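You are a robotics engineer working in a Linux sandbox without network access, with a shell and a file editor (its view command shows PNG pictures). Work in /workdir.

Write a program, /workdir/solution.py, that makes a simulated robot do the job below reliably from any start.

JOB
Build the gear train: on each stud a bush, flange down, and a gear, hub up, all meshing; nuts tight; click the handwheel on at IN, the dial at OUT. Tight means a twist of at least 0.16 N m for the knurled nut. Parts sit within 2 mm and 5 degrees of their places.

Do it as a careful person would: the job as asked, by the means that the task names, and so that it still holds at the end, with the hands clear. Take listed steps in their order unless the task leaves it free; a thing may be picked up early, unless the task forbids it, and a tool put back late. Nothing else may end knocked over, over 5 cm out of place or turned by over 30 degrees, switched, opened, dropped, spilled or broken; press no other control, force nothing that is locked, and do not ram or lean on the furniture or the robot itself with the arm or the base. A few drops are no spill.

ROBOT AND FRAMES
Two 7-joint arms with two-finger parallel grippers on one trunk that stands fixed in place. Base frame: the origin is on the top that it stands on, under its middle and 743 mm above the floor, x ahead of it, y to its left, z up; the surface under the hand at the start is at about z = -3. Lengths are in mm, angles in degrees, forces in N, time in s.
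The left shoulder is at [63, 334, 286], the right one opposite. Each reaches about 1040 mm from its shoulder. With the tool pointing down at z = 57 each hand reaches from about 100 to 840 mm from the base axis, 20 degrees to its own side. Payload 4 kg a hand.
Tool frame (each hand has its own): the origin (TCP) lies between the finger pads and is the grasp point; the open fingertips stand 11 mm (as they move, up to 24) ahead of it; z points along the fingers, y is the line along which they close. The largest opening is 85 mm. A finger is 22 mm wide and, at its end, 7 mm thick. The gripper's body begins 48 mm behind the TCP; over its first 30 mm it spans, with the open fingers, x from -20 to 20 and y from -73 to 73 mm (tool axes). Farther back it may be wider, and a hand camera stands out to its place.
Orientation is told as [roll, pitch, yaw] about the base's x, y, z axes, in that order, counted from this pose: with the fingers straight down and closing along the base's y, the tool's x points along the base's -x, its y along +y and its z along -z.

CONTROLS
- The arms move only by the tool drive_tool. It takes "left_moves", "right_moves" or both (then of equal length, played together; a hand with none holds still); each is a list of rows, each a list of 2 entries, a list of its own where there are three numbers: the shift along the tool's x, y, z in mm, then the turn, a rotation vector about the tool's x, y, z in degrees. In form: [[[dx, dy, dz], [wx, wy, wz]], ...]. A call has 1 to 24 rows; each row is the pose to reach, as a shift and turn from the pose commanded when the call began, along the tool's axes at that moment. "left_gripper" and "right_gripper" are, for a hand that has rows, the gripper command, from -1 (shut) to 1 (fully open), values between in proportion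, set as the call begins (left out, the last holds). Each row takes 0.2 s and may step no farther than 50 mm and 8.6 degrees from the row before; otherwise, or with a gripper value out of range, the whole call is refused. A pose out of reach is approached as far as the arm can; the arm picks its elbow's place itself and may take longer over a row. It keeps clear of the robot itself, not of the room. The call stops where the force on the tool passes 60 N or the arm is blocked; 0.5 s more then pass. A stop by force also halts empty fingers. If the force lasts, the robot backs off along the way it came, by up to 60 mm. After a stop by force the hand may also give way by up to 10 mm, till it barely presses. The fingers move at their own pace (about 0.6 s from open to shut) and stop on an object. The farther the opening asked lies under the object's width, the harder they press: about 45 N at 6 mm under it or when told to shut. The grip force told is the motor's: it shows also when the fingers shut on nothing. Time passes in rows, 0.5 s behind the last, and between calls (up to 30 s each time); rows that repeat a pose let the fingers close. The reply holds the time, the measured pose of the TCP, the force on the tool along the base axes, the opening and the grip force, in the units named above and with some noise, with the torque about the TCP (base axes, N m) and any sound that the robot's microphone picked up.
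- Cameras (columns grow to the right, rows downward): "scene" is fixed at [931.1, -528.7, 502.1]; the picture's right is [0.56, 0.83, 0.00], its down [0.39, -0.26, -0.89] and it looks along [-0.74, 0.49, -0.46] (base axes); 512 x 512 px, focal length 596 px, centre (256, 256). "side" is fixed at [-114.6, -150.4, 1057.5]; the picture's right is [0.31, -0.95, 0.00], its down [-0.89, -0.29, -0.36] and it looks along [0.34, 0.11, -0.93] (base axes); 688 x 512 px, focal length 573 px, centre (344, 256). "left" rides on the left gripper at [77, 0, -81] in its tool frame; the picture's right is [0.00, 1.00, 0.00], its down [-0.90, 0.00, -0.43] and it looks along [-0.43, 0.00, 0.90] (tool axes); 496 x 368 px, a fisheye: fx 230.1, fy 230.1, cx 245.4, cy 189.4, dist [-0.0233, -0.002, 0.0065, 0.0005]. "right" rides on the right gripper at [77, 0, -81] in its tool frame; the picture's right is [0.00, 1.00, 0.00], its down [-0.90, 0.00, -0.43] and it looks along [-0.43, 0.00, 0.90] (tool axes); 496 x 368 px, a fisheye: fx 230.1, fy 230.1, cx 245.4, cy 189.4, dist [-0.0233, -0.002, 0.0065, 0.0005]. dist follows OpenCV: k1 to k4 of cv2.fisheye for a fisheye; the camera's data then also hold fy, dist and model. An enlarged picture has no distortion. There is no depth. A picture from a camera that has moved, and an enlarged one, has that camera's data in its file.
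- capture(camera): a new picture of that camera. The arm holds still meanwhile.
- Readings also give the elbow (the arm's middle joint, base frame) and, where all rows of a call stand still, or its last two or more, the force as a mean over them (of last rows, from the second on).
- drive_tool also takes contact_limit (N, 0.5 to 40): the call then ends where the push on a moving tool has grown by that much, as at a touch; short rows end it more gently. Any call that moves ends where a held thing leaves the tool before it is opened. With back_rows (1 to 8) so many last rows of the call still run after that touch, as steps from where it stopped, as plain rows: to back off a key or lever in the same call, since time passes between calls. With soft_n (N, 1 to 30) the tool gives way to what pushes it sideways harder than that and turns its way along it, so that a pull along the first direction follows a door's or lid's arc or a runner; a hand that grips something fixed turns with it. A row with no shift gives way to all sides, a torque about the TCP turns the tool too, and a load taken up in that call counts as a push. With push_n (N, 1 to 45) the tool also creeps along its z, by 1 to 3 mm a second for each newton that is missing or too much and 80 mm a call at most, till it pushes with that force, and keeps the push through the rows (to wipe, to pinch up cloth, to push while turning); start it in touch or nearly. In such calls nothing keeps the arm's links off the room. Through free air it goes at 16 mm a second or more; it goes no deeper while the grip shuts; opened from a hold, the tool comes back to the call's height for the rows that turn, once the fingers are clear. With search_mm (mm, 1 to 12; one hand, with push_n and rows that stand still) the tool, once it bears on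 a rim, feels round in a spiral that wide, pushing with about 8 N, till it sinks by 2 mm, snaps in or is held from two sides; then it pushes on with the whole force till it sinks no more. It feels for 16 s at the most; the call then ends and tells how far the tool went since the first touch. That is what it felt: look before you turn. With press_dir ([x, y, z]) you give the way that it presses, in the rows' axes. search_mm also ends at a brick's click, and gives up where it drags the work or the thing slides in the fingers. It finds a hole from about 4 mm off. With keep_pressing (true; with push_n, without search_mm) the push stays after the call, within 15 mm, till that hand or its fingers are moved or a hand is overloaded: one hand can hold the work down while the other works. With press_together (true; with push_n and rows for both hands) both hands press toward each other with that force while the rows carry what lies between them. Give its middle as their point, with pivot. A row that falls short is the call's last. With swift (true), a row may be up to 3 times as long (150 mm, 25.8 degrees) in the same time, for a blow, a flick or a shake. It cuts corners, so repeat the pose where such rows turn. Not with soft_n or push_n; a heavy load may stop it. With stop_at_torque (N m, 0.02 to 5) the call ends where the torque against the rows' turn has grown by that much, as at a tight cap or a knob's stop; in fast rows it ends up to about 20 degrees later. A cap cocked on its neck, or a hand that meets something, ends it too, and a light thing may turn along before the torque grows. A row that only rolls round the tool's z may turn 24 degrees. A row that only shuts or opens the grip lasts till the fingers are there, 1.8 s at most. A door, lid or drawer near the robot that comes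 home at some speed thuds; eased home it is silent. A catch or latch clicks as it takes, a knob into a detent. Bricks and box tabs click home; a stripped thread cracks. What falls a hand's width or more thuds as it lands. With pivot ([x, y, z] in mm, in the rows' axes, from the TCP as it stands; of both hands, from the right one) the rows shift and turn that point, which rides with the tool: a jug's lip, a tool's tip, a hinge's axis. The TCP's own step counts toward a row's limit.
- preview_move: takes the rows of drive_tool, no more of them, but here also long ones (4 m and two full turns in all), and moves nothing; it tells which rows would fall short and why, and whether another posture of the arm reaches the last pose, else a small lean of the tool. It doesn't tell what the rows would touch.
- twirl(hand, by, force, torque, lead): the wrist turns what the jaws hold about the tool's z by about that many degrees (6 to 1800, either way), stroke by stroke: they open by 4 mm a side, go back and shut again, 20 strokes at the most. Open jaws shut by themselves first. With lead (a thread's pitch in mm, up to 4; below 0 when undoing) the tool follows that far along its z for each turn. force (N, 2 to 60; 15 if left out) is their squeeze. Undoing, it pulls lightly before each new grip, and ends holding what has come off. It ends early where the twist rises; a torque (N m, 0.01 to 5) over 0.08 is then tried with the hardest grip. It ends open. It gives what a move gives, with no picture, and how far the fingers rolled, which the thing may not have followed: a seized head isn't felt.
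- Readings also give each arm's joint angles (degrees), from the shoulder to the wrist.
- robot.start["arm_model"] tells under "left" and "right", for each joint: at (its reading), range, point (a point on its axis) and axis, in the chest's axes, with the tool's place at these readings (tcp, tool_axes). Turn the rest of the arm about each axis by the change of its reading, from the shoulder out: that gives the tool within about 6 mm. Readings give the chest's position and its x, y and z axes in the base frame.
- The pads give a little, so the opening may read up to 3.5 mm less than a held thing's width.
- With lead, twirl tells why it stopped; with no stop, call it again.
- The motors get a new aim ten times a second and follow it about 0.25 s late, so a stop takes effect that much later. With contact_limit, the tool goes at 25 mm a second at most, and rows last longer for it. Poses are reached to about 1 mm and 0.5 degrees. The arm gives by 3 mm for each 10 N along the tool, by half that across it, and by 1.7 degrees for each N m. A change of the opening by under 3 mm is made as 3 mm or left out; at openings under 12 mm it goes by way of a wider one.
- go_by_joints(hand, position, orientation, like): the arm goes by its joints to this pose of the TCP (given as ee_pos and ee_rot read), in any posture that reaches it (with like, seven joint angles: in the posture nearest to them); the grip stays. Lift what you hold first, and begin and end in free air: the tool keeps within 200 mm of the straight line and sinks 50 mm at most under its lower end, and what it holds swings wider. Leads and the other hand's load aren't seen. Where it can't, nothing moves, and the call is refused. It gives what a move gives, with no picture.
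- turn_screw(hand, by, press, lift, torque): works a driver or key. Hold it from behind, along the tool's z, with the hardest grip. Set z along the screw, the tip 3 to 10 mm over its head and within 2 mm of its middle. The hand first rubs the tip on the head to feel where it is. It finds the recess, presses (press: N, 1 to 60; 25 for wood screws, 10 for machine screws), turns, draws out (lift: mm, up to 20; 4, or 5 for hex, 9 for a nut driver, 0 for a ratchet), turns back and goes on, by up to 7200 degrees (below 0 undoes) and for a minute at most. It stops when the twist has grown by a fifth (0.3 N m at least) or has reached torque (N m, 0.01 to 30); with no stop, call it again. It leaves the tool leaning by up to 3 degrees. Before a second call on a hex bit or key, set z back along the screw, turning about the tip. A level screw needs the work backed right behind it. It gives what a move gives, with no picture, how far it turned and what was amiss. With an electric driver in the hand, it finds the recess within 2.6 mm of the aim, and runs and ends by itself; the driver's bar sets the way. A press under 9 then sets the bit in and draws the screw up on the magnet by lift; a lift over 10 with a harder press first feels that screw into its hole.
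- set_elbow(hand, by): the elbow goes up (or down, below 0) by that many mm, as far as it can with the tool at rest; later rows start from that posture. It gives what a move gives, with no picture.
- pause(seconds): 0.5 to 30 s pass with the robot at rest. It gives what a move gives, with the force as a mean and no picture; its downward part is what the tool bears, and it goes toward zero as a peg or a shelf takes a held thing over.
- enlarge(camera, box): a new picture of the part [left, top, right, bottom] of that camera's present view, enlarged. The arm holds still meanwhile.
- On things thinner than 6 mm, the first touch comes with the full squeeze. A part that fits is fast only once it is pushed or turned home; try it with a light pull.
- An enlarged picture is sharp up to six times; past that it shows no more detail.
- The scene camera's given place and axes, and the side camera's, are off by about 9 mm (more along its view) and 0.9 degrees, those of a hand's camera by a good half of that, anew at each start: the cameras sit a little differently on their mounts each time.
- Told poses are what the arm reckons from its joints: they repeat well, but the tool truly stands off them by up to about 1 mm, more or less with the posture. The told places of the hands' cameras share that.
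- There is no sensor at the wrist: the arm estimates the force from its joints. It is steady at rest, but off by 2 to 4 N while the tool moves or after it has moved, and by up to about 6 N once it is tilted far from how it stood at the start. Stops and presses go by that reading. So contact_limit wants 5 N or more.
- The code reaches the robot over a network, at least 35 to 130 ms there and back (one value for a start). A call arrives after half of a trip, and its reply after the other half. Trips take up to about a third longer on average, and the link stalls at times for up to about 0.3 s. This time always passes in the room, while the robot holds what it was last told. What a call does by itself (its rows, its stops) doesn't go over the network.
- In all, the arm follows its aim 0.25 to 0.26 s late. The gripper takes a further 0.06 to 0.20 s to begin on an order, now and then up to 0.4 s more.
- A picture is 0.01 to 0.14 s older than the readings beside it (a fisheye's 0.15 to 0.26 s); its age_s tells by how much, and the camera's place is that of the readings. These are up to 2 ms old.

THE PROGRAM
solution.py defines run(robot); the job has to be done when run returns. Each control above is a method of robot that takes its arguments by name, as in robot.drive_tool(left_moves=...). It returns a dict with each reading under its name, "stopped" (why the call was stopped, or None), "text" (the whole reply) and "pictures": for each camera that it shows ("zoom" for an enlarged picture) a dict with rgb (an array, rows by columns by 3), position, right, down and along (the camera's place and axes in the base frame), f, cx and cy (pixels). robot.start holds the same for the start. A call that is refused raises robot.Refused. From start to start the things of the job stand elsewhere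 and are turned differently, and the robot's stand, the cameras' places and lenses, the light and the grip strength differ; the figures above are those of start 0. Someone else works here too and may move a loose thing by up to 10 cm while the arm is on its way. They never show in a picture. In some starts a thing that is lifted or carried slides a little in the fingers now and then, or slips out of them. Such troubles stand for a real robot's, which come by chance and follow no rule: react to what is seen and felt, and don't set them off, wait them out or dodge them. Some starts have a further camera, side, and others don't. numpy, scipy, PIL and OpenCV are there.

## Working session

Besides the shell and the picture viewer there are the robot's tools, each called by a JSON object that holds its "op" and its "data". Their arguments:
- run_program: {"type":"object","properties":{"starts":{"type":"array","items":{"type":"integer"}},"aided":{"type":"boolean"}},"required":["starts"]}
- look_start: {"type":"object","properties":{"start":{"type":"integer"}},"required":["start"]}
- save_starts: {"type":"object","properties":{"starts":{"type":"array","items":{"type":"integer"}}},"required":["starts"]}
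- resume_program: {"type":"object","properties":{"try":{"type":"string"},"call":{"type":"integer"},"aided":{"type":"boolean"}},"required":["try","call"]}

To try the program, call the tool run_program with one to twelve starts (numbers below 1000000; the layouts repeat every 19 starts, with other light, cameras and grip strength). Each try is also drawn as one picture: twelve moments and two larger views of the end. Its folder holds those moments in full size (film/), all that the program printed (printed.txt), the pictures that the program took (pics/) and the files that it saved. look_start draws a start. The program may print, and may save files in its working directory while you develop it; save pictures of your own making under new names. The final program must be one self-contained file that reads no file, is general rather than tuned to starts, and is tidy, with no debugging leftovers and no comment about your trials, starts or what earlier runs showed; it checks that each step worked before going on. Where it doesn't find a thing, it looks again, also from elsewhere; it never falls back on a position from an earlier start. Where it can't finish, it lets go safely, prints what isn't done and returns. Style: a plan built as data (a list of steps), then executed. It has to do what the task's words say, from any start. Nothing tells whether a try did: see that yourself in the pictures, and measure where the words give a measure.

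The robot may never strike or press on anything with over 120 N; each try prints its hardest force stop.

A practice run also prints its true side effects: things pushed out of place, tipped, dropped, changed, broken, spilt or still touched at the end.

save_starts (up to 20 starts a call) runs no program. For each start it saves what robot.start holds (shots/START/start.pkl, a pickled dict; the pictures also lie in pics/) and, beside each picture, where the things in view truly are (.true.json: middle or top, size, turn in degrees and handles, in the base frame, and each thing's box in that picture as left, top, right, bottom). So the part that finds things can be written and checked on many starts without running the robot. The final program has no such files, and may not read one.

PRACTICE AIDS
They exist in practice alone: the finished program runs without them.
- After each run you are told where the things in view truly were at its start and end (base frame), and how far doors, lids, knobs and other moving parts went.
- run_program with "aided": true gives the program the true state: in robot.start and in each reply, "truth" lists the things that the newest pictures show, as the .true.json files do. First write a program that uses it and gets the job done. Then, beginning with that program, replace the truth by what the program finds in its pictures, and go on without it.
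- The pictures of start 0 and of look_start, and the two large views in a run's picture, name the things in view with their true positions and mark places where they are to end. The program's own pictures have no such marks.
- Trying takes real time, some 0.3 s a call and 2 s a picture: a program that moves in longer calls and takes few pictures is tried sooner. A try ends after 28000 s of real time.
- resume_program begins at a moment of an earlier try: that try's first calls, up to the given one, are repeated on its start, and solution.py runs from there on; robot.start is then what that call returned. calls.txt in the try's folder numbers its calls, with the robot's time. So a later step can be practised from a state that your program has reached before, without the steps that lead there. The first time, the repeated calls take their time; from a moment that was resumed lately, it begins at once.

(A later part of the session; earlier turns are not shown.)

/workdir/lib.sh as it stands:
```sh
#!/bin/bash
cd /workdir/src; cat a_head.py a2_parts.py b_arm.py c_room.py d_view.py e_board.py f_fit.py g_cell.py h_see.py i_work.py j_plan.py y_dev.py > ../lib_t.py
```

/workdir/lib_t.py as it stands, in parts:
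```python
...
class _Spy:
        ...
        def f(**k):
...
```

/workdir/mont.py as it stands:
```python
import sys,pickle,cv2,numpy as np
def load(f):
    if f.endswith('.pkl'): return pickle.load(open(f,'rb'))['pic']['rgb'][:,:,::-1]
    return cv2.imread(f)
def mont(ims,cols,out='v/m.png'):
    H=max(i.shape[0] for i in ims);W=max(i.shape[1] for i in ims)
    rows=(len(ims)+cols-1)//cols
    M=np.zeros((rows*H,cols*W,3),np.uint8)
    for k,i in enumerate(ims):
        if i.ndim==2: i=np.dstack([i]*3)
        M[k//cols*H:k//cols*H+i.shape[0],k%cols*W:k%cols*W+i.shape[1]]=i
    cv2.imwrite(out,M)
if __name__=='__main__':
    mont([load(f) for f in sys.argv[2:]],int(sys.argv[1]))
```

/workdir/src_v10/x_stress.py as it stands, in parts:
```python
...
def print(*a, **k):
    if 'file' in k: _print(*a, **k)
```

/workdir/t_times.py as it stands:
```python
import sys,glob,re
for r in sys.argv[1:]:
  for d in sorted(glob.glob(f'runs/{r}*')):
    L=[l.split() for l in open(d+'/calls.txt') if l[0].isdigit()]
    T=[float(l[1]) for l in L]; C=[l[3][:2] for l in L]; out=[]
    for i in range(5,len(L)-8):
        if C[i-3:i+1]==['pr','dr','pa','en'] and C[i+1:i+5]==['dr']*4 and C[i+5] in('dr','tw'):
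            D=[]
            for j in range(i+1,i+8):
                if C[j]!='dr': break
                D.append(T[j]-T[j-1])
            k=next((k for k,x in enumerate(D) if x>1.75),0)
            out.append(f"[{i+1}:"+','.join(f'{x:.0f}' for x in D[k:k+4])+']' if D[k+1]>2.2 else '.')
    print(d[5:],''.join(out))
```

{"op": "run_program", "data": {"starts": [252,262,263,264,265,266,267,268,269,270]}}

```text
start 252: the program ran to its end; ended at 2235 s after 1169 calls; force stops 1, the hardest at 60 N; side effects: none; picture: runs/054_start252/film.png
truly, at the start (base frame, mm): gear bush middle [378.0, 593.0, 4.0], turned -12.0 degrees; smallest train gear middle [104.0, 96.0, 2.0], turned 112.0 degrees; gear bush middle [465.0, 354.0, 4.0], turned 32.0 degrees; large train gear middle [97.0, -127.0, 2.0], turned -48.0 degrees; gear bush middle [508.0, 432.0, 4.0], turned 143.0 degrees; small train gear middle [193.0, 500.0, 2.0], turned 133.0 degrees; gear bush middle [17.0, 91.0, 4.0], turned 45.0 degrees; largest train gear middle [201.0, 400.0, 2.0], turned 106.0 degrees; gear bush middle [405.0, -96.0, 4.0], turned 165.0 degrees; medium train gear middle [343.0, -121.0, 2.0], turned 12.0 degrees; knurled nut middle [355.0, 528.0, -1.0], turned 124.0 degrees; knurled nut middle [405.0, -39.0, -1.0], turned 94.0 degrees; knurled nut middle [469.0, 190.0, -1.0], turned 16.0 degrees; handwheel middle [394.0, 447.0, 13.0], turned -38.0 degrees; dial middle [152.0, -256.0, 1.0], turned 74.0 degrees; pen pot middle [563.0, 715.0, 40.0], turned -89.0 degrees
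truly, at the end (base frame, mm): gear bush middle [245.0, 83.0, 28.0], turned -122.0 degrees; smallest train gear middle [244.0, 262.0, 29.0], turned 75.0 degrees; gear bush middle [263.0, 222.0, 28.0], turned -90.0 degrees; large train gear middle [263.0, 222.0, 29.0], turned 18.0 degrees; gear bush middle [266.0, 135.0, 28.0], turned 92.0 degrees; small train gear middle [238.0, 180.0, 29.0], turned 34.0 degrees; gear bush middle [243.0, 262.0, 28.0], turned -15.0 degrees; largest train gear middle [266.0, 135.0, 29.0], turned 138.0 degrees; gear bush middle [238.0, 180.0, 28.0], turned 154.0 degrees; medium train gear middle [245.0, 82.0, 29.0], turned -31.0 degrees; knurled nut middle [265.0, 135.0, 48.0], turned 35.0 degrees; knurled nut middle [239.0, 180.0, 48.0], turned 95.0 degrees; knurled nut middle [262.0, 222.0, 48.0], turned 30.0 degrees; handwheel middle [244.0, 262.0, 55.0], turned -54.0 degrees; dial middle [245.0, 82.0, 44.0], turned 164.0 degrees
bush on stud 2: the bush is not in the fingers any more
The nut bears 0.25 N m.
The nut bears 0.30 N m.
The nut bears 0.35 N m.
dial clicked on at OUT: the dial does not go over stud 5
The gear train is built.

start 262: the program ran to its end; ended at 1668 s after 882 calls; force stops 0; side effects: none; picture: runs/054_start262/film.png
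truly, at the start (base frame, mm): gear bush middle [498.0, 223.0, 7.0], turned 64.0 degrees; smallest train gear middle [188.0, -55.0, 5.0], turned -35.0 degrees; gear bush middle [603.0, 207.0, 7.0], turned -67.0 degrees; large train gear middle [198.0, -168.0, 5.0], turned 81.0 degrees; gear bush middle [461.0, 285.0, 7.0], turned -31.0 degrees; small train gear middle [564.0, 431.0, 5.0], turned 0.0 degrees; gear bush middle [234.0, 73.0, 7.0], turned 144.0 degrees; largest train gear middle [321.0, 494.0, 5.0], turned 130.0 degrees; gear bush middle [261.0, -252.0, 7.0], turned 19.0 degrees; medium train gear middle [453.0, -95.0, 5.0], turned 50.0 degrees; knurled nut middle [464.0, -27.0, 2.0], turned 140.0 degrees; knurled nut middle [243.0, 123.0, 2.0], turned -157.0 degrees; knurled nut middle [195.0, 160.0, 2.0], turned 57.0 degrees; handwheel middle [140.0, 257.0, 16.0], turned 140.0 degrees; dial middle [161.0, -249.0, 4.0], turned 77.0 degrees; pen pot middle [706.0, 612.0, 43.0], turned -94.0 degrees
truly, at the end (base frame, mm): gear bush middle [366.0, 145.0, 31.0], turned 31.0 degrees; smallest train gear middle [350.0, 187.0, 32.0], turned 15.0 degrees; gear bush middle [361.0, 58.0, 31.0], turned -57.0 degrees; large train gear middle [366.0, 145.0, 32.0], turned 97.0 degrees; gear bush middle [338.0, 105.0, 31.0], turned -77.0 degrees; small train gear middle [338.0, 105.0, 32.0], turned -123.0 degrees; gear bush middle [350.0, 187.0, 31.0], turned 122.0 degrees; largest train gear middle [362.0, 58.0, 32.0], turned 47.0 degrees; gear bush middle [336.0, 8.0, 31.0], turned 16.0 degrees; medium train gear middle [337.0, 8.0, 32.0], turned 34.0 degrees; knurled nut middle [361.0, 58.0, 51.0], turned 123.0 degrees; knurled nut middle [366.0, 145.0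, 51.0], turned 175.0 degrees; knurled nut middle [338.0, 105.0, 51.0], turned 28.0 degrees; handwheel middle [350.0, 187.0, 58.0], turned 110.0 degrees; dial middle [337.0, 8.0, 46.0], turned 122.0 degrees
bush on stud 4: the bush is not in the fingers any more
bush on stud 4: the bush is not in the fingers any more
The nut bears 0.35 N m.
The nut bears 0.31 N m.
The nut bears 0.34 N m.
The gear train is built.

start 263: the program ran to its end; ended at 1899 s after 994 calls; force stops 0; side effects: none; picture: runs/054_start263/film.png
truly, at the start (base frame, mm): gear bush middle [331.0, 7.0, 8.0], turned -1.0 degrees; smallest train gear middle [253.0, -342.0, 6.0], turned -96.0 degrees; gear bush middle [186.0, -327.0, 8.0], turned -137.0 degrees; large train gear middle [582.0, -114.0, 6.0], turned 38.0 degrees; gear bush middle [362.0, -37.0, 8.0], turned 175.0 degrees; small train gear middle [211.0, -10.0, 6.0], turned 31.0 degrees; gear bush middle [554.0, -436.0, 8.0], turned 108.0 degrees; largest train gear middle [51.0, -147.0, 6.0], turned 54.0 degrees; gear bush middle [462.0, -454.0, 8.0], turned -168.0 degrees; medium train gear middle [567.0, -555.0, 6.0], turned -58.0 degrees; knurled nut middle [504.0, -353.0, 4.0], turned 31.0 degrees; knurled nut middle [192.0, -271.0, 4.0], turned -109.0 degrees; knurled nut middle [419.0, -30.0, 4.0], turned -139.0 degrees; handwheel middle [350.0, 109.0, 17.0], turned -55.0 degrees; dial middle [343.0, -350.0, 6.0], turned 58.0 degrees
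truly, at the end (base frame, mm): gear bush middle [348.0, -152.0, 32.0], turned -5.0 degrees; smallest train gear middle [308.0, -135.0, 33.0], turned -101.0 degrees; gear bush middle [359.0, -199.0, 32.0], turned -95.0 degrees; large train gear middle [348.0, -152.0, 33.0], turned -23.0 degrees; gear bush middle [308.0, -135.0, 32.0], turned 167.0 degrees; small train gear middle [359.0, -199.0, 33.0], turned 109.0 degrees; gear bush middle [429.0, -268.0, 32.0], turned 136.0 degrees; largest train gear middle [409.0, -214.0, 33.0], turned 147.0 degrees; gear bush middle [409.0, -214.0, 32.0], turned -123.0 degrees; medium train gear middle [429.0, -268.0, 33.0], turned -94.0 degrees; knurled nut middle [409.0, -215.0, 52.0], turned 32.0 degrees; knurled nut middle [359.0, -199.0, 52.0], turned -139.0 degrees; knurled nut middle [349.0, -152.0, 52.0], turned -167.0 degrees; handwheel middle [308.0, -135.0, 59.0], turned -42.0 degrees; dial middle [429.0, -268.0, 48.0], turned 73.0 degrees
bush on stud 3: the bush is not where it was
bush on stud 3: the bush is not in the fingers any more
The nut bears 0.35 N m.
The nut bears 0.29 N m.
The nut bears 0.34 N m.
handwheel clicked on at IN: the handwheel does not go over stud 1
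The gear train is built.

start 264: the program ran to its end; ended at 1605 s after 898 calls; force stops 0; side effects: none; picture: runs/054_start264/film.png
truly, at the start (base frame, mm): gear bush middle [446.0, 27.0, 5.0], turned -91.0 degrees; smallest train gear middle [315.0, -268.0, 3.0], turned -130.0 degrees; gear bush middle [531.0, 148.0, 5.0], turned 140.0 degrees; large train gear middle [164.0, -280.0, 3.0], turned 45.0 degrees; gear bush middle [373.0, 398.0, 5.0], turned -137.0 degrees; small train gear middle [535.0, 15.0, 3.0], turned 59.0 degrees; gear bush middle [209.0, -206.0, 5.0], turned 109.0 degrees; largest train gear middle [413.0, 271.0, 3.0], turned -50.0 degrees; gear bush middle [26.0, 118.0, 5.0], turned -85.0 degrees; medium train gear middle [102.0, 154.0, 3.0], turned -2.0 degrees; knurled nut middle [404.0, 68.0, 0.0], turned -14.0 degrees; knurled nut middle [495.0, 226.0, 0.0], turned -47.0 degrees; knurled nut middle [246.0, -117.0, 0.0], turned 117.0 degrees; handwheel middle [648.0, 228.0, 14.0], turned 67.0 degrees; dial middle [453.0, -112.0, 2.0], turned 16.0 degrees; calculator middle [171.0, -496.0, 2.0], turned -142.0 degrees
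truly, at the end (base frame, mm): gear bush middle [354.0, 160.0, 29.0], turned -73.0 degrees; smallest train gear middle [354.0, 160.0, 30.0], turned -78.0 degrees; gear bush middle [341.0, 118.0, 29.0], turned 169.0 degrees; large train gear middle [342.0, 118.0, 30.0], turned 115.0 degrees; gear bush middle [234.0, 27.0, 29.0], turned 142.0 degrees; small train gear middle [296.0, 103.0, 30.0], turned 18.0 degrees; gear bush middle [284.0, 52.0, 29.0], turned 124.0 degrees; largest train gear middle [285.0, 51.0, 30.0], turned -126.0 degrees; medium train gear middle [234.0, 27.0, 30.0], turned 9.0 degrees; knurled nut middle [341.0, 118.0, 49.0], turned -101.0 degrees; knurled nut middle [284.0, 52.0, 49.0], turned -93.0 degrees; knurled nut middle [295.0, 103.0, 49.0], turned 84.0 degrees; handwheel middle [354.0, 160.0, 56.0], turned 36.0 degrees; dial middle [234.0, 27.0, 45.0], turned -15.0 degrees; parts bin middle [-90.0, -800.0, 55.0], turned -44.0 degrees
gear in mesh on stud 4: the largest gear is not in the fingers any more
The nut bears 0.35 N m.
The nut bears 0.35 N m.
The nut bears 0.18 N m.
nut tight on stud 4: the nut is not home yet
The nut bears 0.35 N m.
The gear train is built.

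start 265: the program ran to its end; ended at 1483 s after 809 calls; force stops 0; side effects: none; picture: runs/054_start265/film.png
truly, at the start (base frame, mm): gear bush middle [53.0, 196.0, 10.0], turned 0.0 degrees; smallest train gear middle [667.0, 75.0, 9.0], turned -100.0 degrees; gear bush middle [194.0, 139.0, 10.0], turned 55.0 degrees; large train gear middle [658.0, -123.0, 9.0], turned 97.0 degrees; gear bush middle [542.0, -100.0, 10.0], turned 16.0 degrees; small train gear middle [315.0, -184.0, 9.0], turned -150.0 degrees; gear bush middle [633.0, -187.0, 10.0], turned -44.0 degrees; largest train gear middle [124.0, 23.0, 9.0], turned -97.0 degrees; gear bush middle [474.0, 112.0, 10.0], turned -168.0 degrees; medium train gear middle [478.0, 237.0, 9.0], turned -56.0 degrees; knurled nut middle [107.0, 186.0, 6.0], turned 76.0 degrees; knurled nut middle [283.0, 197.0, 6.0], turned 40.0 degrees; knurled nut middle [682.0, 155.0, 6.0], turned -114.0 degrees; handwheel middle [80.0, 120.0, 20.0], turned 78.0 degrees; dial middle [574.0, 309.0, 8.0], turned 119.0 degrees
truly, at the end (base frame, mm): gear bush middle [512.0, 5.0, 34.0], turned -58.0 degrees; smallest train gear middle [332.0, 9.0, 36.0], turned -118.0 degrees; gear bush middle [414.0, 2.0, 34.0], turned 16.0 degrees; large train gear middle [373.0, 28.0, 35.0], turned 140.0 degrees; gear bush middle [373.0, 27.0, 34.0], turned 30.0 degrees; small train gear middle [414.0, 1.0, 35.0], turned 146.0 degrees; gear bush middle [460.0, 28.0, 34.0], turned -11.0 degrees; largest train gear middle [460.0, 27.0, 35.0], turned -48.0 degrees; gear bush middle [332.0, 9.0, 34.0], turned -172.0 degrees; medium train gear middle [512.0, 5.0, 36.0], turned -118.0 degrees; knurled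 nut middle [460.0, 27.0, 55.0], turned 17.0 degrees; knurled nut middle [373.0, 27.0, 55.0], turned -3.0 degrees; knurled nut middle [414.0, 2.0, 55.0], turned -156.0 degrees; handwheel middle [332.0, 9.0, 62.0], turned 48.0 degrees; dial middle [512.0, 5.0, 50.0], turned 104.0 degrees
The nut bears 0.29 N m.
The nut bears 0.35 N m.
The nut bears 0.25 N m.
The gear train is built.

start 266: the program ran to its end; ended at 3418 s after 1689 calls; force stops 0; side effects: none; picture: runs/054_start266/film.png
truly, at the start (base frame, mm): gear bush middle [152.0, 267.0, 4.0], turned 147.0 degrees; smallest train gear middle [453.0, 83.0, 2.0], turned 63.0 degrees; gear bush middle [223.0, 150.0, 4.0], turned 73.0 degrees; large train gear middle [211.0, -224.0, 2.0], turned -168.0 degrees; gear bush middle [390.0, -198.0, 4.0], turned -125.0 degrees; small train gear middle [301.0, 241.0, 2.0], turned -14.0 degrees; gear bush middle [490.0, -99.0, 4.0], turned -126.0 degrees; largest train gear middle [119.0, 156.0, 2.0], turned -126.0 degrees; gear bush middle [567.0, -91.0, 4.0], turned 100.0 degrees; medium train gear middle [466.0, -364.0, 2.0], turned -121.0 degrees; knurled nut middle [55.0, -73.0, -1.0], turned -68.0 degrees; knurled nut middle [464.0, -213.0, -1.0], turned 24.0 degrees; knurled nut middle [513.0, -287.0, -1.0], turned 156.0 degrees; handwheel middle [-101.0, 2.0, 13.0], turned 149.0 degrees; dial middle [421.0, 3.0, 1.0], turned 88.0 degrees
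truly, at the end (base frame, mm): gear bush middle [289.0, -45.0, 27.0], turned -141.0 degrees; smallest train gear middle [176.0, 18.0, 29.0], turned 124.0 degrees; gear bush middle [237.0, -37.0, 27.0], turned 82.0 degrees; large train gear middle [219.0, 7.0, 29.0], turned -149.0 degrees; gear bush middle [175.0, 18.0, 28.0], turned -107.0 degrees; small train gear middle [237.0, -37.0, 29.0], turned -55.0 degrees; gear bush middle [219.0, 8.0, 27.0], turned -140.0 degrees; largest train gear middle [289.0, -45.0, 29.0], turned -153.0 degrees; gear bush middle [317.0, -94.0, 28.0], turned 129.0 degrees; medium train gear middle [317.0, -94.0, 29.0], turned -154.0 degrees; knurled nut middle [219.0, 7.0, 48.0], turned -37.0 degrees; knurled nut middle [237.0, -38.0, 48.0], turned -64.0 degrees; knurled nut middle [289.0, -45.0, 48.0], turned -144.0 degrees; handwheel middle [176.0, 18.0, 55.0], turned -108.0 degrees; dial middle [317.0, -94.0, 43.0], turned 89.0 degrees
bush on stud 1: the bush is not in the fingers any more
bush on stud 1: the bush is not where it was
bush on stud 4: the bush is not in the fingers any more
gear in mesh on stud 3: the small gear is not in the fingers any more
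gear in mesh on stud 5: the medium gear is not in the fingers any more
gear in mesh on stud 5: the medium gear is not where it was
gear in mesh on stud 5: the medium gear is not where it was
The nut bears 0.29 N m.
The nut bears 0.29 N m.
The nut bears 0.23 N m.
handwheel clicked on at IN: the handwheel is not in the fingers any more
handwheel clicked on at IN: the handwheel is not in the fingers any more
handwheel clicked on at IN: the handwheel is not in the fingers any more
handwheel clicked on at IN: the handwheel is not in the fingers any more
The gear train is built.

start 267: the program ran to its end; ended at 1471 s after 817 calls; force stops 0; side effects: none; picture: runs/054_start267/film.png
truly, at the start (base frame, mm): gear bush middle [46.0, 186.0, 5.0], turned 27.0 degrees; smallest train gear middle [235.0, -345.0, 3.0], turned 60.0 degrees; gear bush middle [128.0, 197.0, 5.0], turned 1.0 degrees; large train gear middle [382.0, -194.0, 3.0], turned -104.0 degrees; gear bush middle [368.0, 407.0, 5.0], turned -32.0 degrees; small train gear middle [288.0, 288.0, 3.0], turned -88.0 degrees; gear bush middle [112.0, -173.0, 5.0], turned -124.0 degrees; largest train gear middle [432.0, 121.0, 3.0], turned 43.0 degrees; gear bush middle [357.0, -341.0, 5.0], turned -76.0 degrees; medium train gear middle [435.0, -6.0, 3.0], turned 103.0 degrees; knurled nut middle [82.0, 115.0, 0.0], turned -47.0 degrees; knurled nut middle [367.0, -34.0, 0.0], turned -55.0 degrees; knurled nut middle [370.0, -115.0, 0.0], turned 42.0 degrees; handwheel middle [508.0, 228.0, 14.0], turned 156.0 degrees; dial middle [469.0, -146.0, 2.0], turned 61.0 degrees; calculator middle [593.0, -456.0, 2.0], turned -96.0 degrees
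truly, at the end (base frame, mm): gear bush middle [270.0, 94.0, 29.0], turned -6.0 degrees; smallest train gear middle [249.0, 132.0, 30.0], turned 3.0 degrees; gear bush middle [249.0, 132.0, 29.0], turned -26.0 degrees; large train gear middle [271.0, 93.0, 30.0], turned -157.0 degrees; gear bush middle [279.0, 7.0, 29.0], turned -98.0 degrees; small train gear middle [249.0, 50.0, 30.0], turned 147.0 degrees; gear bush middle [249.0, 50.0, 29.0], turned -105.0 degrees; largest train gear middle [279.0, 7.0, 30.0], turned 82.0 degrees; gear bush middle [261.0, -47.0, 29.0], turned -17.0 degrees; medium train gear middle [261.0, -47.0, 30.0], turned 112.0 degrees; knurled nut middle [249.0, 50.0, 49.0], turned -60.0 degrees; knurled nut middle [271.0, 93.0, 49.0], turned 5.0 degrees; knurled nut middle [278.0, 6.0, 49.0], turned 27.0 degrees; handwheel middle [249.0, 132.0, 56.0], turned 111.0 degrees; dial middle [261.0, -47.0, 44.0], turned 90.0 degrees; pen pot middle [543.0, 603.0, 41.0], turned -86.0 degrees
The nut bears 0.22 N m.
The nut bears 0.31 N m.
The nut bears 0.34 N m.
The gear train is built.

start 268: the program ran to its end; ended at 1539 s after 821 calls; force stops 0; side effects: none; picture: runs/054_start268/film.png
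truly, at the start (base frame, mm): gear bush middle [53.0, 249.0, 4.0], turned -64.0 degrees; smallest train gear middle [362.0, -387.0, 3.0], turned 108.0 degrees; gear bush middle [259.0, 118.0, 4.0], turned -130.0 degrees; large train gear middle [426.0, -294.0, 3.0], turned 58.0 degrees; gear bush middle [123.0, -71.0, 4.0], turned -32.0 degrees; small train gear middle [3.0, -98.0, 3.0], turned 148.0 degrees; gear bush middle [222.0, -216.0, 4.0], turned 154.0 degrees; largest train gear middle [102.0, 117.0, 3.0], turned -150.0 degrees; gear bush middle [462.0, -227.0, 4.0], turned -48.0 degrees; medium train gear middle [565.0, -283.0, 3.0], turned 105.0 degrees; knurled nut middle [530.0, 32.0, 0.0], turned -51.0 degrees; knurled nut middle [373.0, 9.0, 0.0], turned -11.0 degrees; knurled nut middle [339.0, 114.0, 0.0], turned -112.0 degrees; handwheel middle [169.0, 221.0, 14.0], turned 30.0 degrees; dial middle [553.0, -54.0, 2.0], turned 41.0 degrees
truly, at the end (base frame, mm): gear bush middle [368.0, -163.0, 28.0], turned 161.0 degrees; smallest train gear middle [230.0, -47.0, 30.0], turned -173.0 degrees; gear bush middle [341.0, -113.0, 28.0], turned -145.0 degrees; large train gear middle [273.0, -58.0, 29.0], turned 134.0 degrees; gear bush middle [273.0, -59.0, 28.0], turned -3.0 degrees; small train gear middle [290.0, -105.0, 29.0], turned 138.0 degrees; gear bush middle [230.0, -47.0, 28.0], turned 158.0 degrees; largest train gear middle [342.0, -113.0, 29.0], turned 119.0 degrees; gear bush middle [289.0, -104.0, 28.0], turned -74.0 degrees; medium train gear middle [368.0, -163.0, 30.0], turned 64.0 degrees; knurled nut middle [341.0, -113.0, 49.0], turned -65.0 degrees; knurled nut middle [273.0, -59.0, 49.0], turned -41.0 degrees; knurled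 nut middle [290.0, -104.0, 49.0], turned 173.0 degrees; handwheel middle [230.0, -47.0, 56.0], turned -2.0 degrees; dial middle [368.0, -163.0, 44.0], turned 41.0 degrees
The nut bears 0.22 N m.
The nut bears 0.28 N m.
The nut bears 0.35 N m.
The gear train is built.

start 269: the program ran to its end; ended at 1667 s after 937 calls; force stops 0; side effects: none; picture: runs/054_start269/film.png
truly, at the start (base frame, mm): gear bush middle [293.0, 83.0, 9.0], turned 66.0 degrees; smallest train gear middle [130.0, -393.0, 7.0], turned 123.0 degrees; gear bush middle [153.0, 399.0, 9.0], turned -34.0 degrees; large train gear middle [423.0, -300.0, 7.0], turned 73.0 degrees; gear bush middle [271.0, 301.0, 9.0], turned -34.0 degrees; small train gear middle [-40.0, 98.0, 7.0], turned 115.0 degrees; gear bush middle [370.0, -154.0, 9.0], turned 123.0 degrees; largest train gear middle [179.0, 280.0, 7.0], turned 160.0 degrees; gear bush middle [36.0, 95.0, 9.0], turned 36.0 degrees; medium train gear middle [75.0, -152.0, 7.0], turned 112.0 degrees; knurled nut middle [308.0, 23.0, 4.0], turned 48.0 degrees; knurled nut middle [310.0, 216.0, 4.0], turned -148.0 degrees; knurled nut middle [194.0, -250.0, 4.0], turned 42.0 degrees; handwheel middle [408.0, 172.0, 18.0], turned -108.0 degrees; dial middle [483.0, -108.0, 6.0], turned -155.0 degrees; calculator middle [501.0, -469.0, 6.0], turned -97.0 degrees
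truly, at the end (base frame, mm): gear bush middle [162.0, 123.0, 33.0], turned 80.0 degrees; smallest train gear middle [162.0, 123.0, 34.0], turned -38.0 degrees; gear bush middle [172.0, -57.0, 33.0], turned -13.0 degrees; large train gear middle [183.0, 84.0, 34.0], turned 151.0 degrees; gear bush middle [190.0, -4.0, 32.0], turned -36.0 degrees; small train gear middle [161.0, 41.0, 34.0], turned 74.0 degrees; gear bush middle [161.0, 40.0, 32.0], turned 163.0 degrees; largest train gear middle [190.0, -3.0, 34.0], turned 114.0 degrees; gear bush middle [183.0, 84.0, 32.0], turned 26.0 degrees; medium train gear middle [172.0, -57.0, 34.0], turned -170.0 degrees; knurled nut middle [183.0, 83.0, 53.0], turned 33.0 degrees; knurled nut middle [161.0, 40.0, 53.0], turned -118.0 degrees; knurled nut middle [190.0, -4.0, 53.0], turned 28.0 degrees; handwheel middle [162.0, 123.0, 60.0], turned -57.0 degrees; dial middle [172.0, -57.0, 48.0], turned 157.0 degrees
The nut bears 0.36 N m.
The nut bears 0.31 N m.
The nut bears 0.33 N m.
The gear train is built.

start 270: the program ran to its end; ended at 1741 s after 894 calls; force stops 1, the hardest at 60 N; side effects: none; picture: runs/054_start270/film.png
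truly, at the start (base frame, mm): gear bush middle [104.0, -71.0, 11.0], turned 124.0 degrees; smallest train gear middle [803.0, 107.0, 9.0], turned -35.0 degrees; gear bush middle [162.0, -105.0, 11.0], turned -139.0 degrees; large train gear middle [677.0, 42.0, 9.0], turned -101.0 degrees; gear bush middle [317.0, -99.0, 11.0], turned 94.0 degrees; small train gear middle [196.0, 11.0, 9.0], turned -32.0 degrees; gear bush middle [750.0, 235.0, 11.0], turned 1.0 degrees; largest train gear middle [312.0, 245.0, 9.0], turned -92.0 degrees; gear bush middle [551.0, -133.0, 11.0], turned -71.0 degrees; medium train gear middle [531.0, 215.0, 9.0], turned -29.0 degrees; knurled nut middle [441.0, 196.0, 6.0], turned 141.0 degrees; knurled nut middle [675.0, 135.0, 6.0], turned -14.0 degrees; knurled nut middle [432.0, -105.0, 6.0], turned 17.0 degrees; handwheel middle [160.0, 157.0, 20.0], turned -60.0 degrees; dial middle [663.0, 264.0, 8.0], turned -81.0 degrees
truly, at the end (base frame, mm): gear bush middle [461.0, 52.0, 34.0], turned 171.0 degrees; smallest train gear middle [334.0, 29.0, 36.0], turned -48.0 degrees; gear bush middle [416.0, 26.0, 34.0], turned -48.0 degrees; large train gear middle [374.0, 49.0, 36.0], turned -117.0 degrees; gear bush middle [334.0, 30.0, 35.0], turned 100.0 degrees; small train gear middle [417.0, 25.0, 36.0], turned -24.0 degrees; gear bush middle [514.0, 32.0, 35.0], turned -28.0 degrees; largest train gear middle [462.0, 52.0, 36.0], turned -120.0 degrees; gear bush middle [374.0, 50.0, 34.0], turned -39.0 degrees; medium train gear middle [514.0, 32.0, 36.0], turned -47.0 degrees; knurled nut middle [417.0, 26.0, 55.0], turned 140.0 degrees; knurled nut middle [462.0, 52.0, 55.0], turned -73.0 degrees; knurled nut middle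 [374.0, 49.0, 55.0], turned 32.0 degrees; handwheel middle [334.0, 29.0, 62.0], turned -106.0 degrees; dial middle [514.0, 32.0, 50.0], turned -111.0 degrees
bush on stud 3: the bush is not between the fingers
The nut bears 0.36 N m.
The nut bears 0.21 N m.
The nut bears 0.33 N m.
The gear train is built.
```

```bash
cd /workdir && cmp solution.py final_v5.py && python t_times.py 054 && ./lib.sh && python t_rep6.py runs/054_start263 runs/054_start252 | cut -c1-150 && python - <<'E'
import glob,re,cv2,json,numpy as np
from mont import mont
def L(r): return sorted(glob.glob(f'runs/{r}/pics/*.png'),key=lambda f:int(f.split('/')[-1].split('_')[0]))
def im(f,s=300):
    print(f.split('/')[-1],json.load(open(f[:-3]+'json'))['position'])
    i=cv2.resize(cv2.imread(f),(s,s),interpolation=cv2.INTER_AREA); cv2.putText(i,f.split('/')[-1][:-4],(4,16),0,.5,(0,255,255)); return i
mont([im(f) for f in L('054_start263')[-12:-4]],4,'v/m263.png')
E
sed -n 895,965p runs/054_start263/calls.txt | awk '{printf "%s:%s:%s ", $1,int($2),substr($4,1,2)}'
```

```text
054_start252 ..................
054_start262 .................
054_start263 ....[412:2,5,1,1][440:2,6,1,1]....[673:2,6,2,1][712:2,17,2,1][781:2,3,1,1][857:2,17,1,1][920:2,13,2,9].[980:2,10,1,1]
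054_start264 ................
054_start265 ...[266:2,5,1,1]...........
054_start266 ................[1443:3,2,2,3]....
054_start267 ...............
054_start268 ...............
054_start269 ...............
054_start270 ......[403:3,17,2,1].....[708:2,3,1,1][779:3,17,2,1]..
054_start263 [ 4.74 33.55 34.18] left [-2.33 -5.44  4.46  0.31  0.08 -0.07] 39 39 None
054_start263 [ 6.53 34.39 35.33] right [ -3.45   2.8  -13.28   0.29   0.28   0.6 ] 40 40 [1.62 1.39 1.17]
054_start252 [ 5.39 36.07 36.77] left [ 0.27 -4.   -2.42  0.84 -0.43  0.09] 40 40 None
054_start252 [ 5.2  36.11 36.44] right [ 2.69  3.85  3.56 -0.56  0.13 -0.37] 39 39 [0.51 0.78 1.37]
963_zoom.png [412.2, -292.0, 189.8]
969_zoom.png [419.3, 67.4, 154.3]
974_zoom.png [417.2, 72.6, 99.0]
981_zoom.png [362.0, -189.4, 160.7]
1001_zoom.png [478.6, -66.3, 154.2]
1006_zoom.png [478.3, -66.0, 98.7]
1013_zoom.png [374.3, -175.4, 161.0]
1024_zoom.png [374.2, -175.5, 180.3]
895:1744:dr 896:1744:dr 897:1745:dr 898:1746:dr 899:1747:dr 900:1748:dr 901:1749:pa 902:1749:en 903:1750:dr 904:1754:go 905:1754:pr 906:1755:dr 907:1756:pa 908:1757:en 909:1758:dr 910:1761:dr 911:1762:dr 912:1763:pa 913:1763:en 914:1765:dr 915:1766:dr 916:1770:go 917:1770:pr 918:1772:dr 919:1773:pa 920:1773:en 921:1773:dr 922:1776:dr 923:1789:dr 924:1790:dr 925:1799:dr 926:1800:dr 927:1801:dr 928:1808:go 929:1808:pr 930:1809:dr 931:1814:dr 932:1816:dr 933:1817:dr 934:1818:dr 935:1821:go 936:1821:pr 937:1822:dr 938:1823:pa 939:1823:en 940:1824:dr 941:1827:dr 942:1829:dr 943:1830:pa 944:1830:en 945:1831:dr 946:1832:dr 947:1836:go 948:1836:pr 949:1838:dr 950:1839:pa 951:1839:en 952:1840:dr 953:1843:dr 954:1844:dr 955:1844:dr 956:1845:dr 957:1846:dr 958:1848:dr 959:1849:dr 960:1850:dr 961:1851:pa 962:1851:en 963:1852:dr 964:1856:go 965:1856:pr 
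```

View /workdir/v/m263.png

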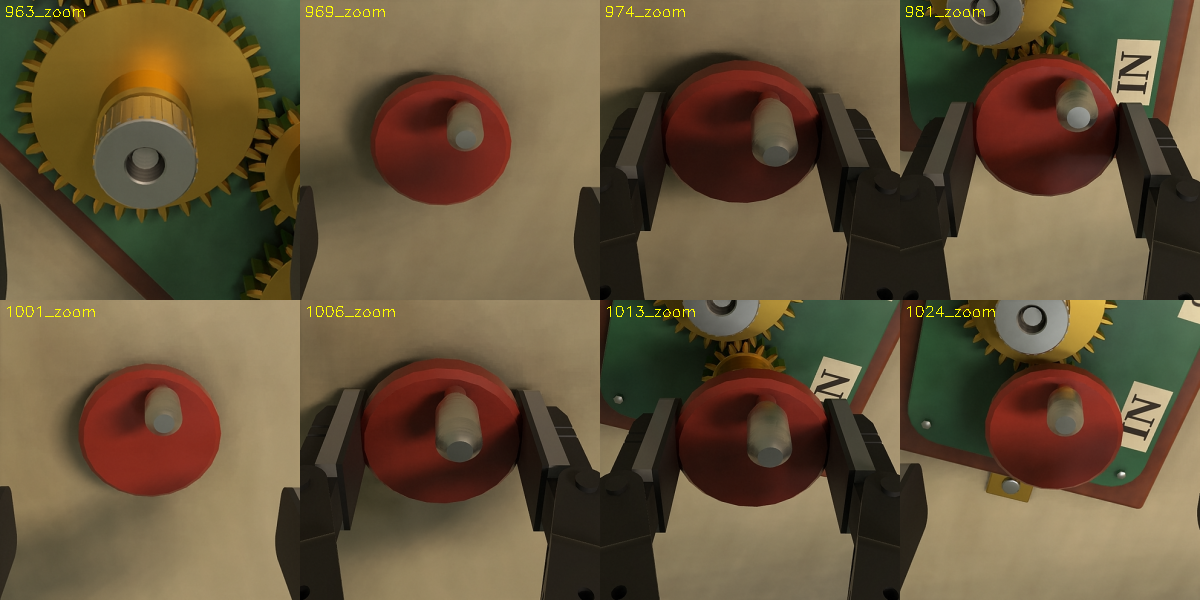

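```bash
cd /workdir && cmp solution.py final_v5.py && echo same && wc solution.py && grep -n -i -E "debug|start [0-9]|trial|truth|open\(|pickle|imwrite|\.save" solution.py | head -20
```

```text
same
 1888 11441 91248 solution.py
```

{"op": "run_program", "data": {"starts": [271,272,273,274,275]}}

```text
start 271: the program ran to its end; ended at 1479 s after 789 calls; force stops 0; side effects: none; picture: runs/055_start271/film.png
truly, at the start (base frame, mm): gear bush middle [478.0, 594.0, 7.0], turned -12.0 degrees; smallest train gear middle [204.0, 97.0, 6.0], turned 112.0 degrees; gear bush middle [565.0, 355.0, 7.0], turned 32.0 degrees; large train gear middle [197.0, -126.0, 6.0], turned -48.0 degrees; gear bush middle [608.0, 433.0, 7.0], turned 143.0 degrees; small train gear middle [293.0, 501.0, 6.0], turned 133.0 degrees; gear bush middle [117.0, 92.0, 7.0], turned 45.0 degrees; largest train gear middle [301.0, 401.0, 6.0], turned 106.0 degrees; gear bush middle [505.0, -95.0, 7.0], turned 165.0 degrees; medium train gear middle [443.0, -120.0, 6.0], turned 12.0 degrees; knurled nut middle [455.0, 529.0, 3.0], turned 124.0 degrees; knurled nut middle [505.0, -38.0, 3.0], turned 94.0 degrees; knurled nut middle [569.0, 191.0, 3.0], turned 16.0 degrees; handwheel middle [494.0, 448.0, 17.0], turned -38.0 degrees; dial middle [252.0, -255.0, 5.0], turned 74.0 degrees
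truly, at the end (base frame, mm): gear bush middle [344.0, 83.0, 31.0], turned -86.0 degrees; smallest train gear middle [343.0, 264.0, 33.0], turned 137.0 degrees; large train gear middle [363.0, 223.0, 32.0], turned 71.0 degrees; small train gear middle [339.0, 181.0, 32.0], turned 38.0 degrees; gear bush middle [343.0, 263.0, 31.0], turned 28.0 degrees; largest train gear middle [366.0, 136.0, 32.0], turned 111.0 degrees; gear bush middle [339.0, 181.0, 31.0], turned -162.0 degrees; medium train gear middle [345.0, 83.0, 33.0], turned 6.0 degrees; knurled nut middle [365.0, 136.0, 52.0], turned 50.0 degrees; knurled nut middle [339.0, 181.0, 52.0], turned 112.0 degrees; knurled nut middle [362.0, 223.0, 52.0], turned -26.0 degrees; handwheel middle [343.0, 264.0, 59.0], turned -68.0 degrees; dial middle [345.0, 83.0, 47.0], turned 104.0 degrees
The nut bears 0.33 N m.
The nut bears 0.34 N m.
The nut bears 0.26 N m.
The gear train is built.

start 272: the program ran to its end; ended at 2625 s after 1250 calls; force stops 0; side effects: none; picture: runs/055_start272/film.png
truly, at the start (base frame, mm): gear bush middle [634.0, 179.0, 10.0], turned -135.0 degrees; smallest train gear middle [172.0, -31.0, 8.0], turned -80.0 degrees; gear bush middle [569.0, -96.0, 10.0], turned -139.0 degrees; large train gear middle [214.0, -173.0, 8.0], turned 166.0 degrees; gear bush middle [219.0, -97.0, 10.0], turned 111.0 degrees; small train gear middle [721.0, 88.0, 8.0], turned 159.0 degrees; gear bush middle [274.0, 109.0, 10.0], turned -48.0 degrees; largest train gear middle [695.0, -241.0, 8.0], turned 89.0 degrees; gear bush middle [-2.0, -148.0, 10.0], turned -5.0 degrees; medium train gear middle [304.0, -151.0, 8.0], turned -158.0 degrees; knurled nut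 middle [363.0, 127.0, 5.0], turned -90.0 degrees; knurled nut middle [688.0, -86.0, 5.0], turned 166.0 degrees; knurled nut middle [90.0, -65.0, 5.0], turned 132.0 degrees; handwheel middle [420.0, 186.0, 19.0], turned -113.0 degrees; dial middle [200.0, -310.0, 7.0], turned -79.0 degrees
truly, at the end (base frame, mm): gear bush middle [359.0, -6.0, 34.0], turned -173.0 degrees; smallest train gear middle [484.0, 31.0, 35.0], turned -100.0 degrees; gear bush middle [446.0, 7.0, 34.0], turned -125.0 degrees; large train gear middle [446.0, 7.0, 35.0], turned -167.0 degrees; gear bush middle [401.0, 26.0, 34.0], turned 132.0 degrees; small train gear middle [401.0, 26.0, 35.0], turned 57.0 degrees; gear bush middle [483.0, 30.0, 34.0], turned -78.0 degrees; largest train gear middle [359.0, -5.0, 35.0], turned 143.0 degrees; gear bush middle [305.0, 9.0, 34.0], turned -40.0 degrees; medium train gear middle [305.0, 9.0, 35.0], turned -142.0 degrees; knurled nut middle [445.0, 7.0, 54.0], turned -149.0 degrees; knurled nut middle [401.0, 26.0, 54.0], turned -178.0 degrees; knurled nut middle [359.0, -5.0, 54.0], turned 173.0 degrees; handwheel middle [484.0, 31.0, 61.0], turned -158.0 degrees; dial middle [305.0, 9.0, 49.0], turned -118.0 degrees
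bush on stud 5: the bush is not in the fingers any more
The nut bears 0.32 N m.
The nut bears 0.37 N m.
nut tight on stud 4: the nut is not in the fingers any more
nut tight on stud 4: the nut is not in the fingers any more
The nut bears 0.31 N m.
dial clicked on at OUT: the dial is not in the fingers any more
The gear train is built.

start 273: the program ran to its end; ended at 1771 s after 985 calls; force stops 0; side effects: none; picture: runs/055_start273/film.png
truly, at the start (base frame, mm): gear bush middle [176.0, 353.0, 2.0], turned 139.0 degrees; smallest train gear middle [166.0, -113.0, 1.0], turned 27.0 degrees; gear bush middle [109.0, 405.0, 2.0], turned 11.0 degrees; large train gear middle [326.0, 107.0, 1.0], turned 79.0 degrees; gear bush middle [107.0, -61.0, 2.0], turned -95.0 degrees; small train gear middle [-57.0, 325.0, 1.0], turned -117.0 degrees; gear bush middle [60.0, -165.0, 2.0], turned 50.0 degrees; largest train gear middle [404.0, 524.0, 1.0], turned -128.0 degrees; gear bush middle [259.0, 71.0, 2.0], turned 37.0 degrees; medium train gear middle [264.0, -137.0, 1.0], turned 136.0 degrees; knurled nut middle [404.0, 282.0, -2.0], turned 124.0 degrees; knurled nut middle [177.0, 413.0, -2.0], turned -88.0 degrees; knurled nut middle [351.0, -58.0, -2.0], turned -19.0 degrees; handwheel middle [273.0, 326.0, 12.0], turned -55.0 degrees; dial middle [-10.0, -137.0, 0.0], turned -75.0 degrees; pen pot middle [535.0, 626.0, 39.0], turned -96.0 degrees
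truly, at the end (base frame, mm): gear bush middle [154.0, 130.0, 26.0], turned 129.0 degrees; smallest train gear middle [167.0, 211.0, 28.0], turned 72.0 degrees; gear bush middle [175.0, 82.0, 26.0], turned 99.0 degrees; large train gear middle [182.0, 170.0, 28.0], turned 100.0 degrees; gear bush middle [182.0, 169.0, 26.0], turned -152.0 degrees; small train gear middle [154.0, 130.0, 28.0], turned 163.0 degrees; gear bush middle [148.0, 32.0, 26.0], turned 63.0 degrees; largest train gear middle [175.0, 82.0, 28.0], turned -147.0 degrees; gear bush middle [167.0, 211.0, 26.0], turned 44.0 degrees; medium train gear middle [148.0, 32.0, 28.0], turned 63.0 degrees; knurled nut middle [153.0, 130.0, 47.0], turned 170.0 degrees; knurled nut middle [175.0, 82.0, 47.0], turned -86.0 degrees; knurled nut middle [182.0, 169.0, 47.0], turned 9.0 degrees; handwheel middle [167.0, 211.0, 54.0], turned -10.0 degrees; dial middle [148.0, 32.0, 42.0], turned -61.0 degrees
gear in mesh on stud 4: the largest gear is not where it was
The nut bears 0.32 N m.
The nut bears 0.36 N m.
The nut bears 0.33 N m.
The gear train is built.

start 274: the program ran to its end; ended at 1541 s after 872 calls; force stops 0; side effects: none; picture: runs/055_start274/film.png
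truly, at the start (base frame, mm): gear bush middle [1.0, 164.0, 10.0], turned 176.0 degrees; smallest train gear middle [381.0, 198.0, 8.0], turned -72.0 degrees; gear bush middle [-183.0, -57.0, 10.0], turned 67.0 degrees; large train gear middle [459.0, -216.0, 8.0], turned -90.0 degrees; gear bush middle [273.0, -108.0, 10.0], turned 48.0 degrees; small train gear middle [-63.0, 267.0, 8.0], turned 157.0 degrees; gear bush middle [524.0, 50.0, 10.0], turned -167.0 degrees; largest train gear middle [18.0, -149.0, 8.0], turned -69.0 degrees; gear bush middle [443.0, 186.0, 10.0], turned -20.0 degrees; medium train gear middle [449.0, 65.0, 8.0], turned 92.0 degrees; knurled nut middle [116.0, 212.0, 6.0], turned 82.0 degrees; knurled nut middle [409.0, -98.0, 6.0], turned 60.0 degrees; knurled nut middle [396.0, -223.0, 6.0], turned 100.0 degrees; handwheel middle [208.0, 263.0, 19.0], turned -57.0 degrees; dial middle [261.0, 169.0, 8.0], turned 17.0 degrees
truly, at the end (base frame, mm): gear bush middle [173.0, 43.0, 34.0], turned 156.0 degrees; smallest train gear middle [131.0, 26.0, 35.0], turned -110.0 degrees; gear bush middle [311.0, 17.0, 34.0], turned -6.0 degrees; large train gear middle [173.0, 43.0, 36.0], turned -38.0 degrees; gear bush middle [131.0, 26.0, 34.0], turned 55.0 degrees; small train gear middle [213.0, 17.0, 35.0], turned -175.0 degrees; gear bush middle [260.0, 41.0, 34.0], turned -139.0 degrees; largest train gear middle [260.0, 41.0, 35.0], turned -33.0 degrees; gear bush middle [213.0, 17.0, 34.0], turned 35.0 degrees; medium train gear middle [311.0, 17.0, 35.0], turned 24.0 degrees; knurled nut middle [173.0, 43.0, 54.0], turned -5.0 degrees; knurled nut middle [213.0, 17.0, 54.0], turned 31.0 degrees; knurled nut middle [260.0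, 41.0, 54.0], turned 69.0 degrees; handwheel middle [131.0, 26.0, 61.0], turned -72.0 degrees; dial middle [311.0, 18.0, 50.0], turned 2.0 degrees
The nut bears 0.25 N m.
The nut bears 0.36 N m.
The nut bears 0.33 N m.
The gear train is built.

start 275: the program ran to its end; ended at 2420 s after 1208 calls; force stops 0; side effects: none; picture: runs/055_start275/film.png
truly, at the start (base frame, mm): gear bush middle [-3.0, 228.0, 6.0], turned 10.0 degrees; smallest train gear middle [93.0, 80.0, 4.0], turned 131.0 degrees; gear bush middle [496.0, 118.0, 6.0], turned -26.0 degrees; large train gear middle [53.0, -122.0, 4.0], turned 15.0 degrees; gear bush middle [313.0, -116.0, 6.0], turned 105.0 degrees; small train gear middle [80.0, 175.0, 4.0], turned 83.0 degrees; gear bush middle [373.0, -204.0, 6.0], turned 30.0 degrees; largest train gear middle [367.0, 371.0, 4.0], turned -45.0 degrees; gear bush middle [151.0, -14.0, 6.0], turned 51.0 degrees; medium train gear middle [203.0, -154.0, 4.0], turned 169.0 degrees; knurled nut middle [408.0, 95.0, 2.0], turned -25.0 degrees; knurled nut middle [204.0, 284.0, 2.0], turned 92.0 degrees; knurled nut middle [350.0, -15.0, 2.0], turned 125.0 degrees; handwheel middle [266.0, 544.0, 15.0], turned 10.0 degrees; dial middle [426.0, -14.0, 4.0], turned -157.0 degrees; calculator middle [523.0, -446.0, 4.0], turned -102.0 degrees
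truly, at the end (base frame, mm): gear bush middle [234.0, 93.0, 30.0], turned -17.0 degrees; smallest train gear middle [242.0, 175.0, 31.0], turned 86.0 degrees; gear bush middle [260.0, 134.0, 30.0], turned -52.0 degrees; large train gear middle [260.0, 134.0, 31.0], turned 47.0 degrees; gear bush middle [242.0, 174.0, 30.0], turned 133.0 degrees; small train gear middle [234.0, 93.0, 31.0], turned 99.0 degrees; gear bush middle [235.0, -5.0, 30.0], turned 28.0 degrees; largest train gear middle [259.0, 46.0, 31.0], turned -101.0 degrees; gear bush middle [258.0, 47.0, 30.0], turned -125.0 degrees; medium train gear middle [235.0, -5.0, 31.0], turned 178.0 degrees; knurled nut middle [234.0, 93.0, 50.0], turned -8.0 degrees; knurled nut middle [258.0, 46.0, 50.0], turned 107.0 degrees; knurled nut middle [260.0, 134.0, 50.0], turned 59.0 degrees; handwheel middle [242.0, 175.0, 58.0], turned 6.0 degrees; dial middle [235.0, -5.0, 46.0], turned 128.0 degrees
bush on stud 1: the bush is not between the fingers
bush on stud 4: the bush is not in the fingers any more
bush on stud 4: the bush is not in the fingers any more
gear in mesh on stud 2: the large gear is not in the fingers any more
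The nut bears 0.35 N m.
The nut bears 0.32 N m.
The nut bears 0.24 N m.
The gear train is built.
```

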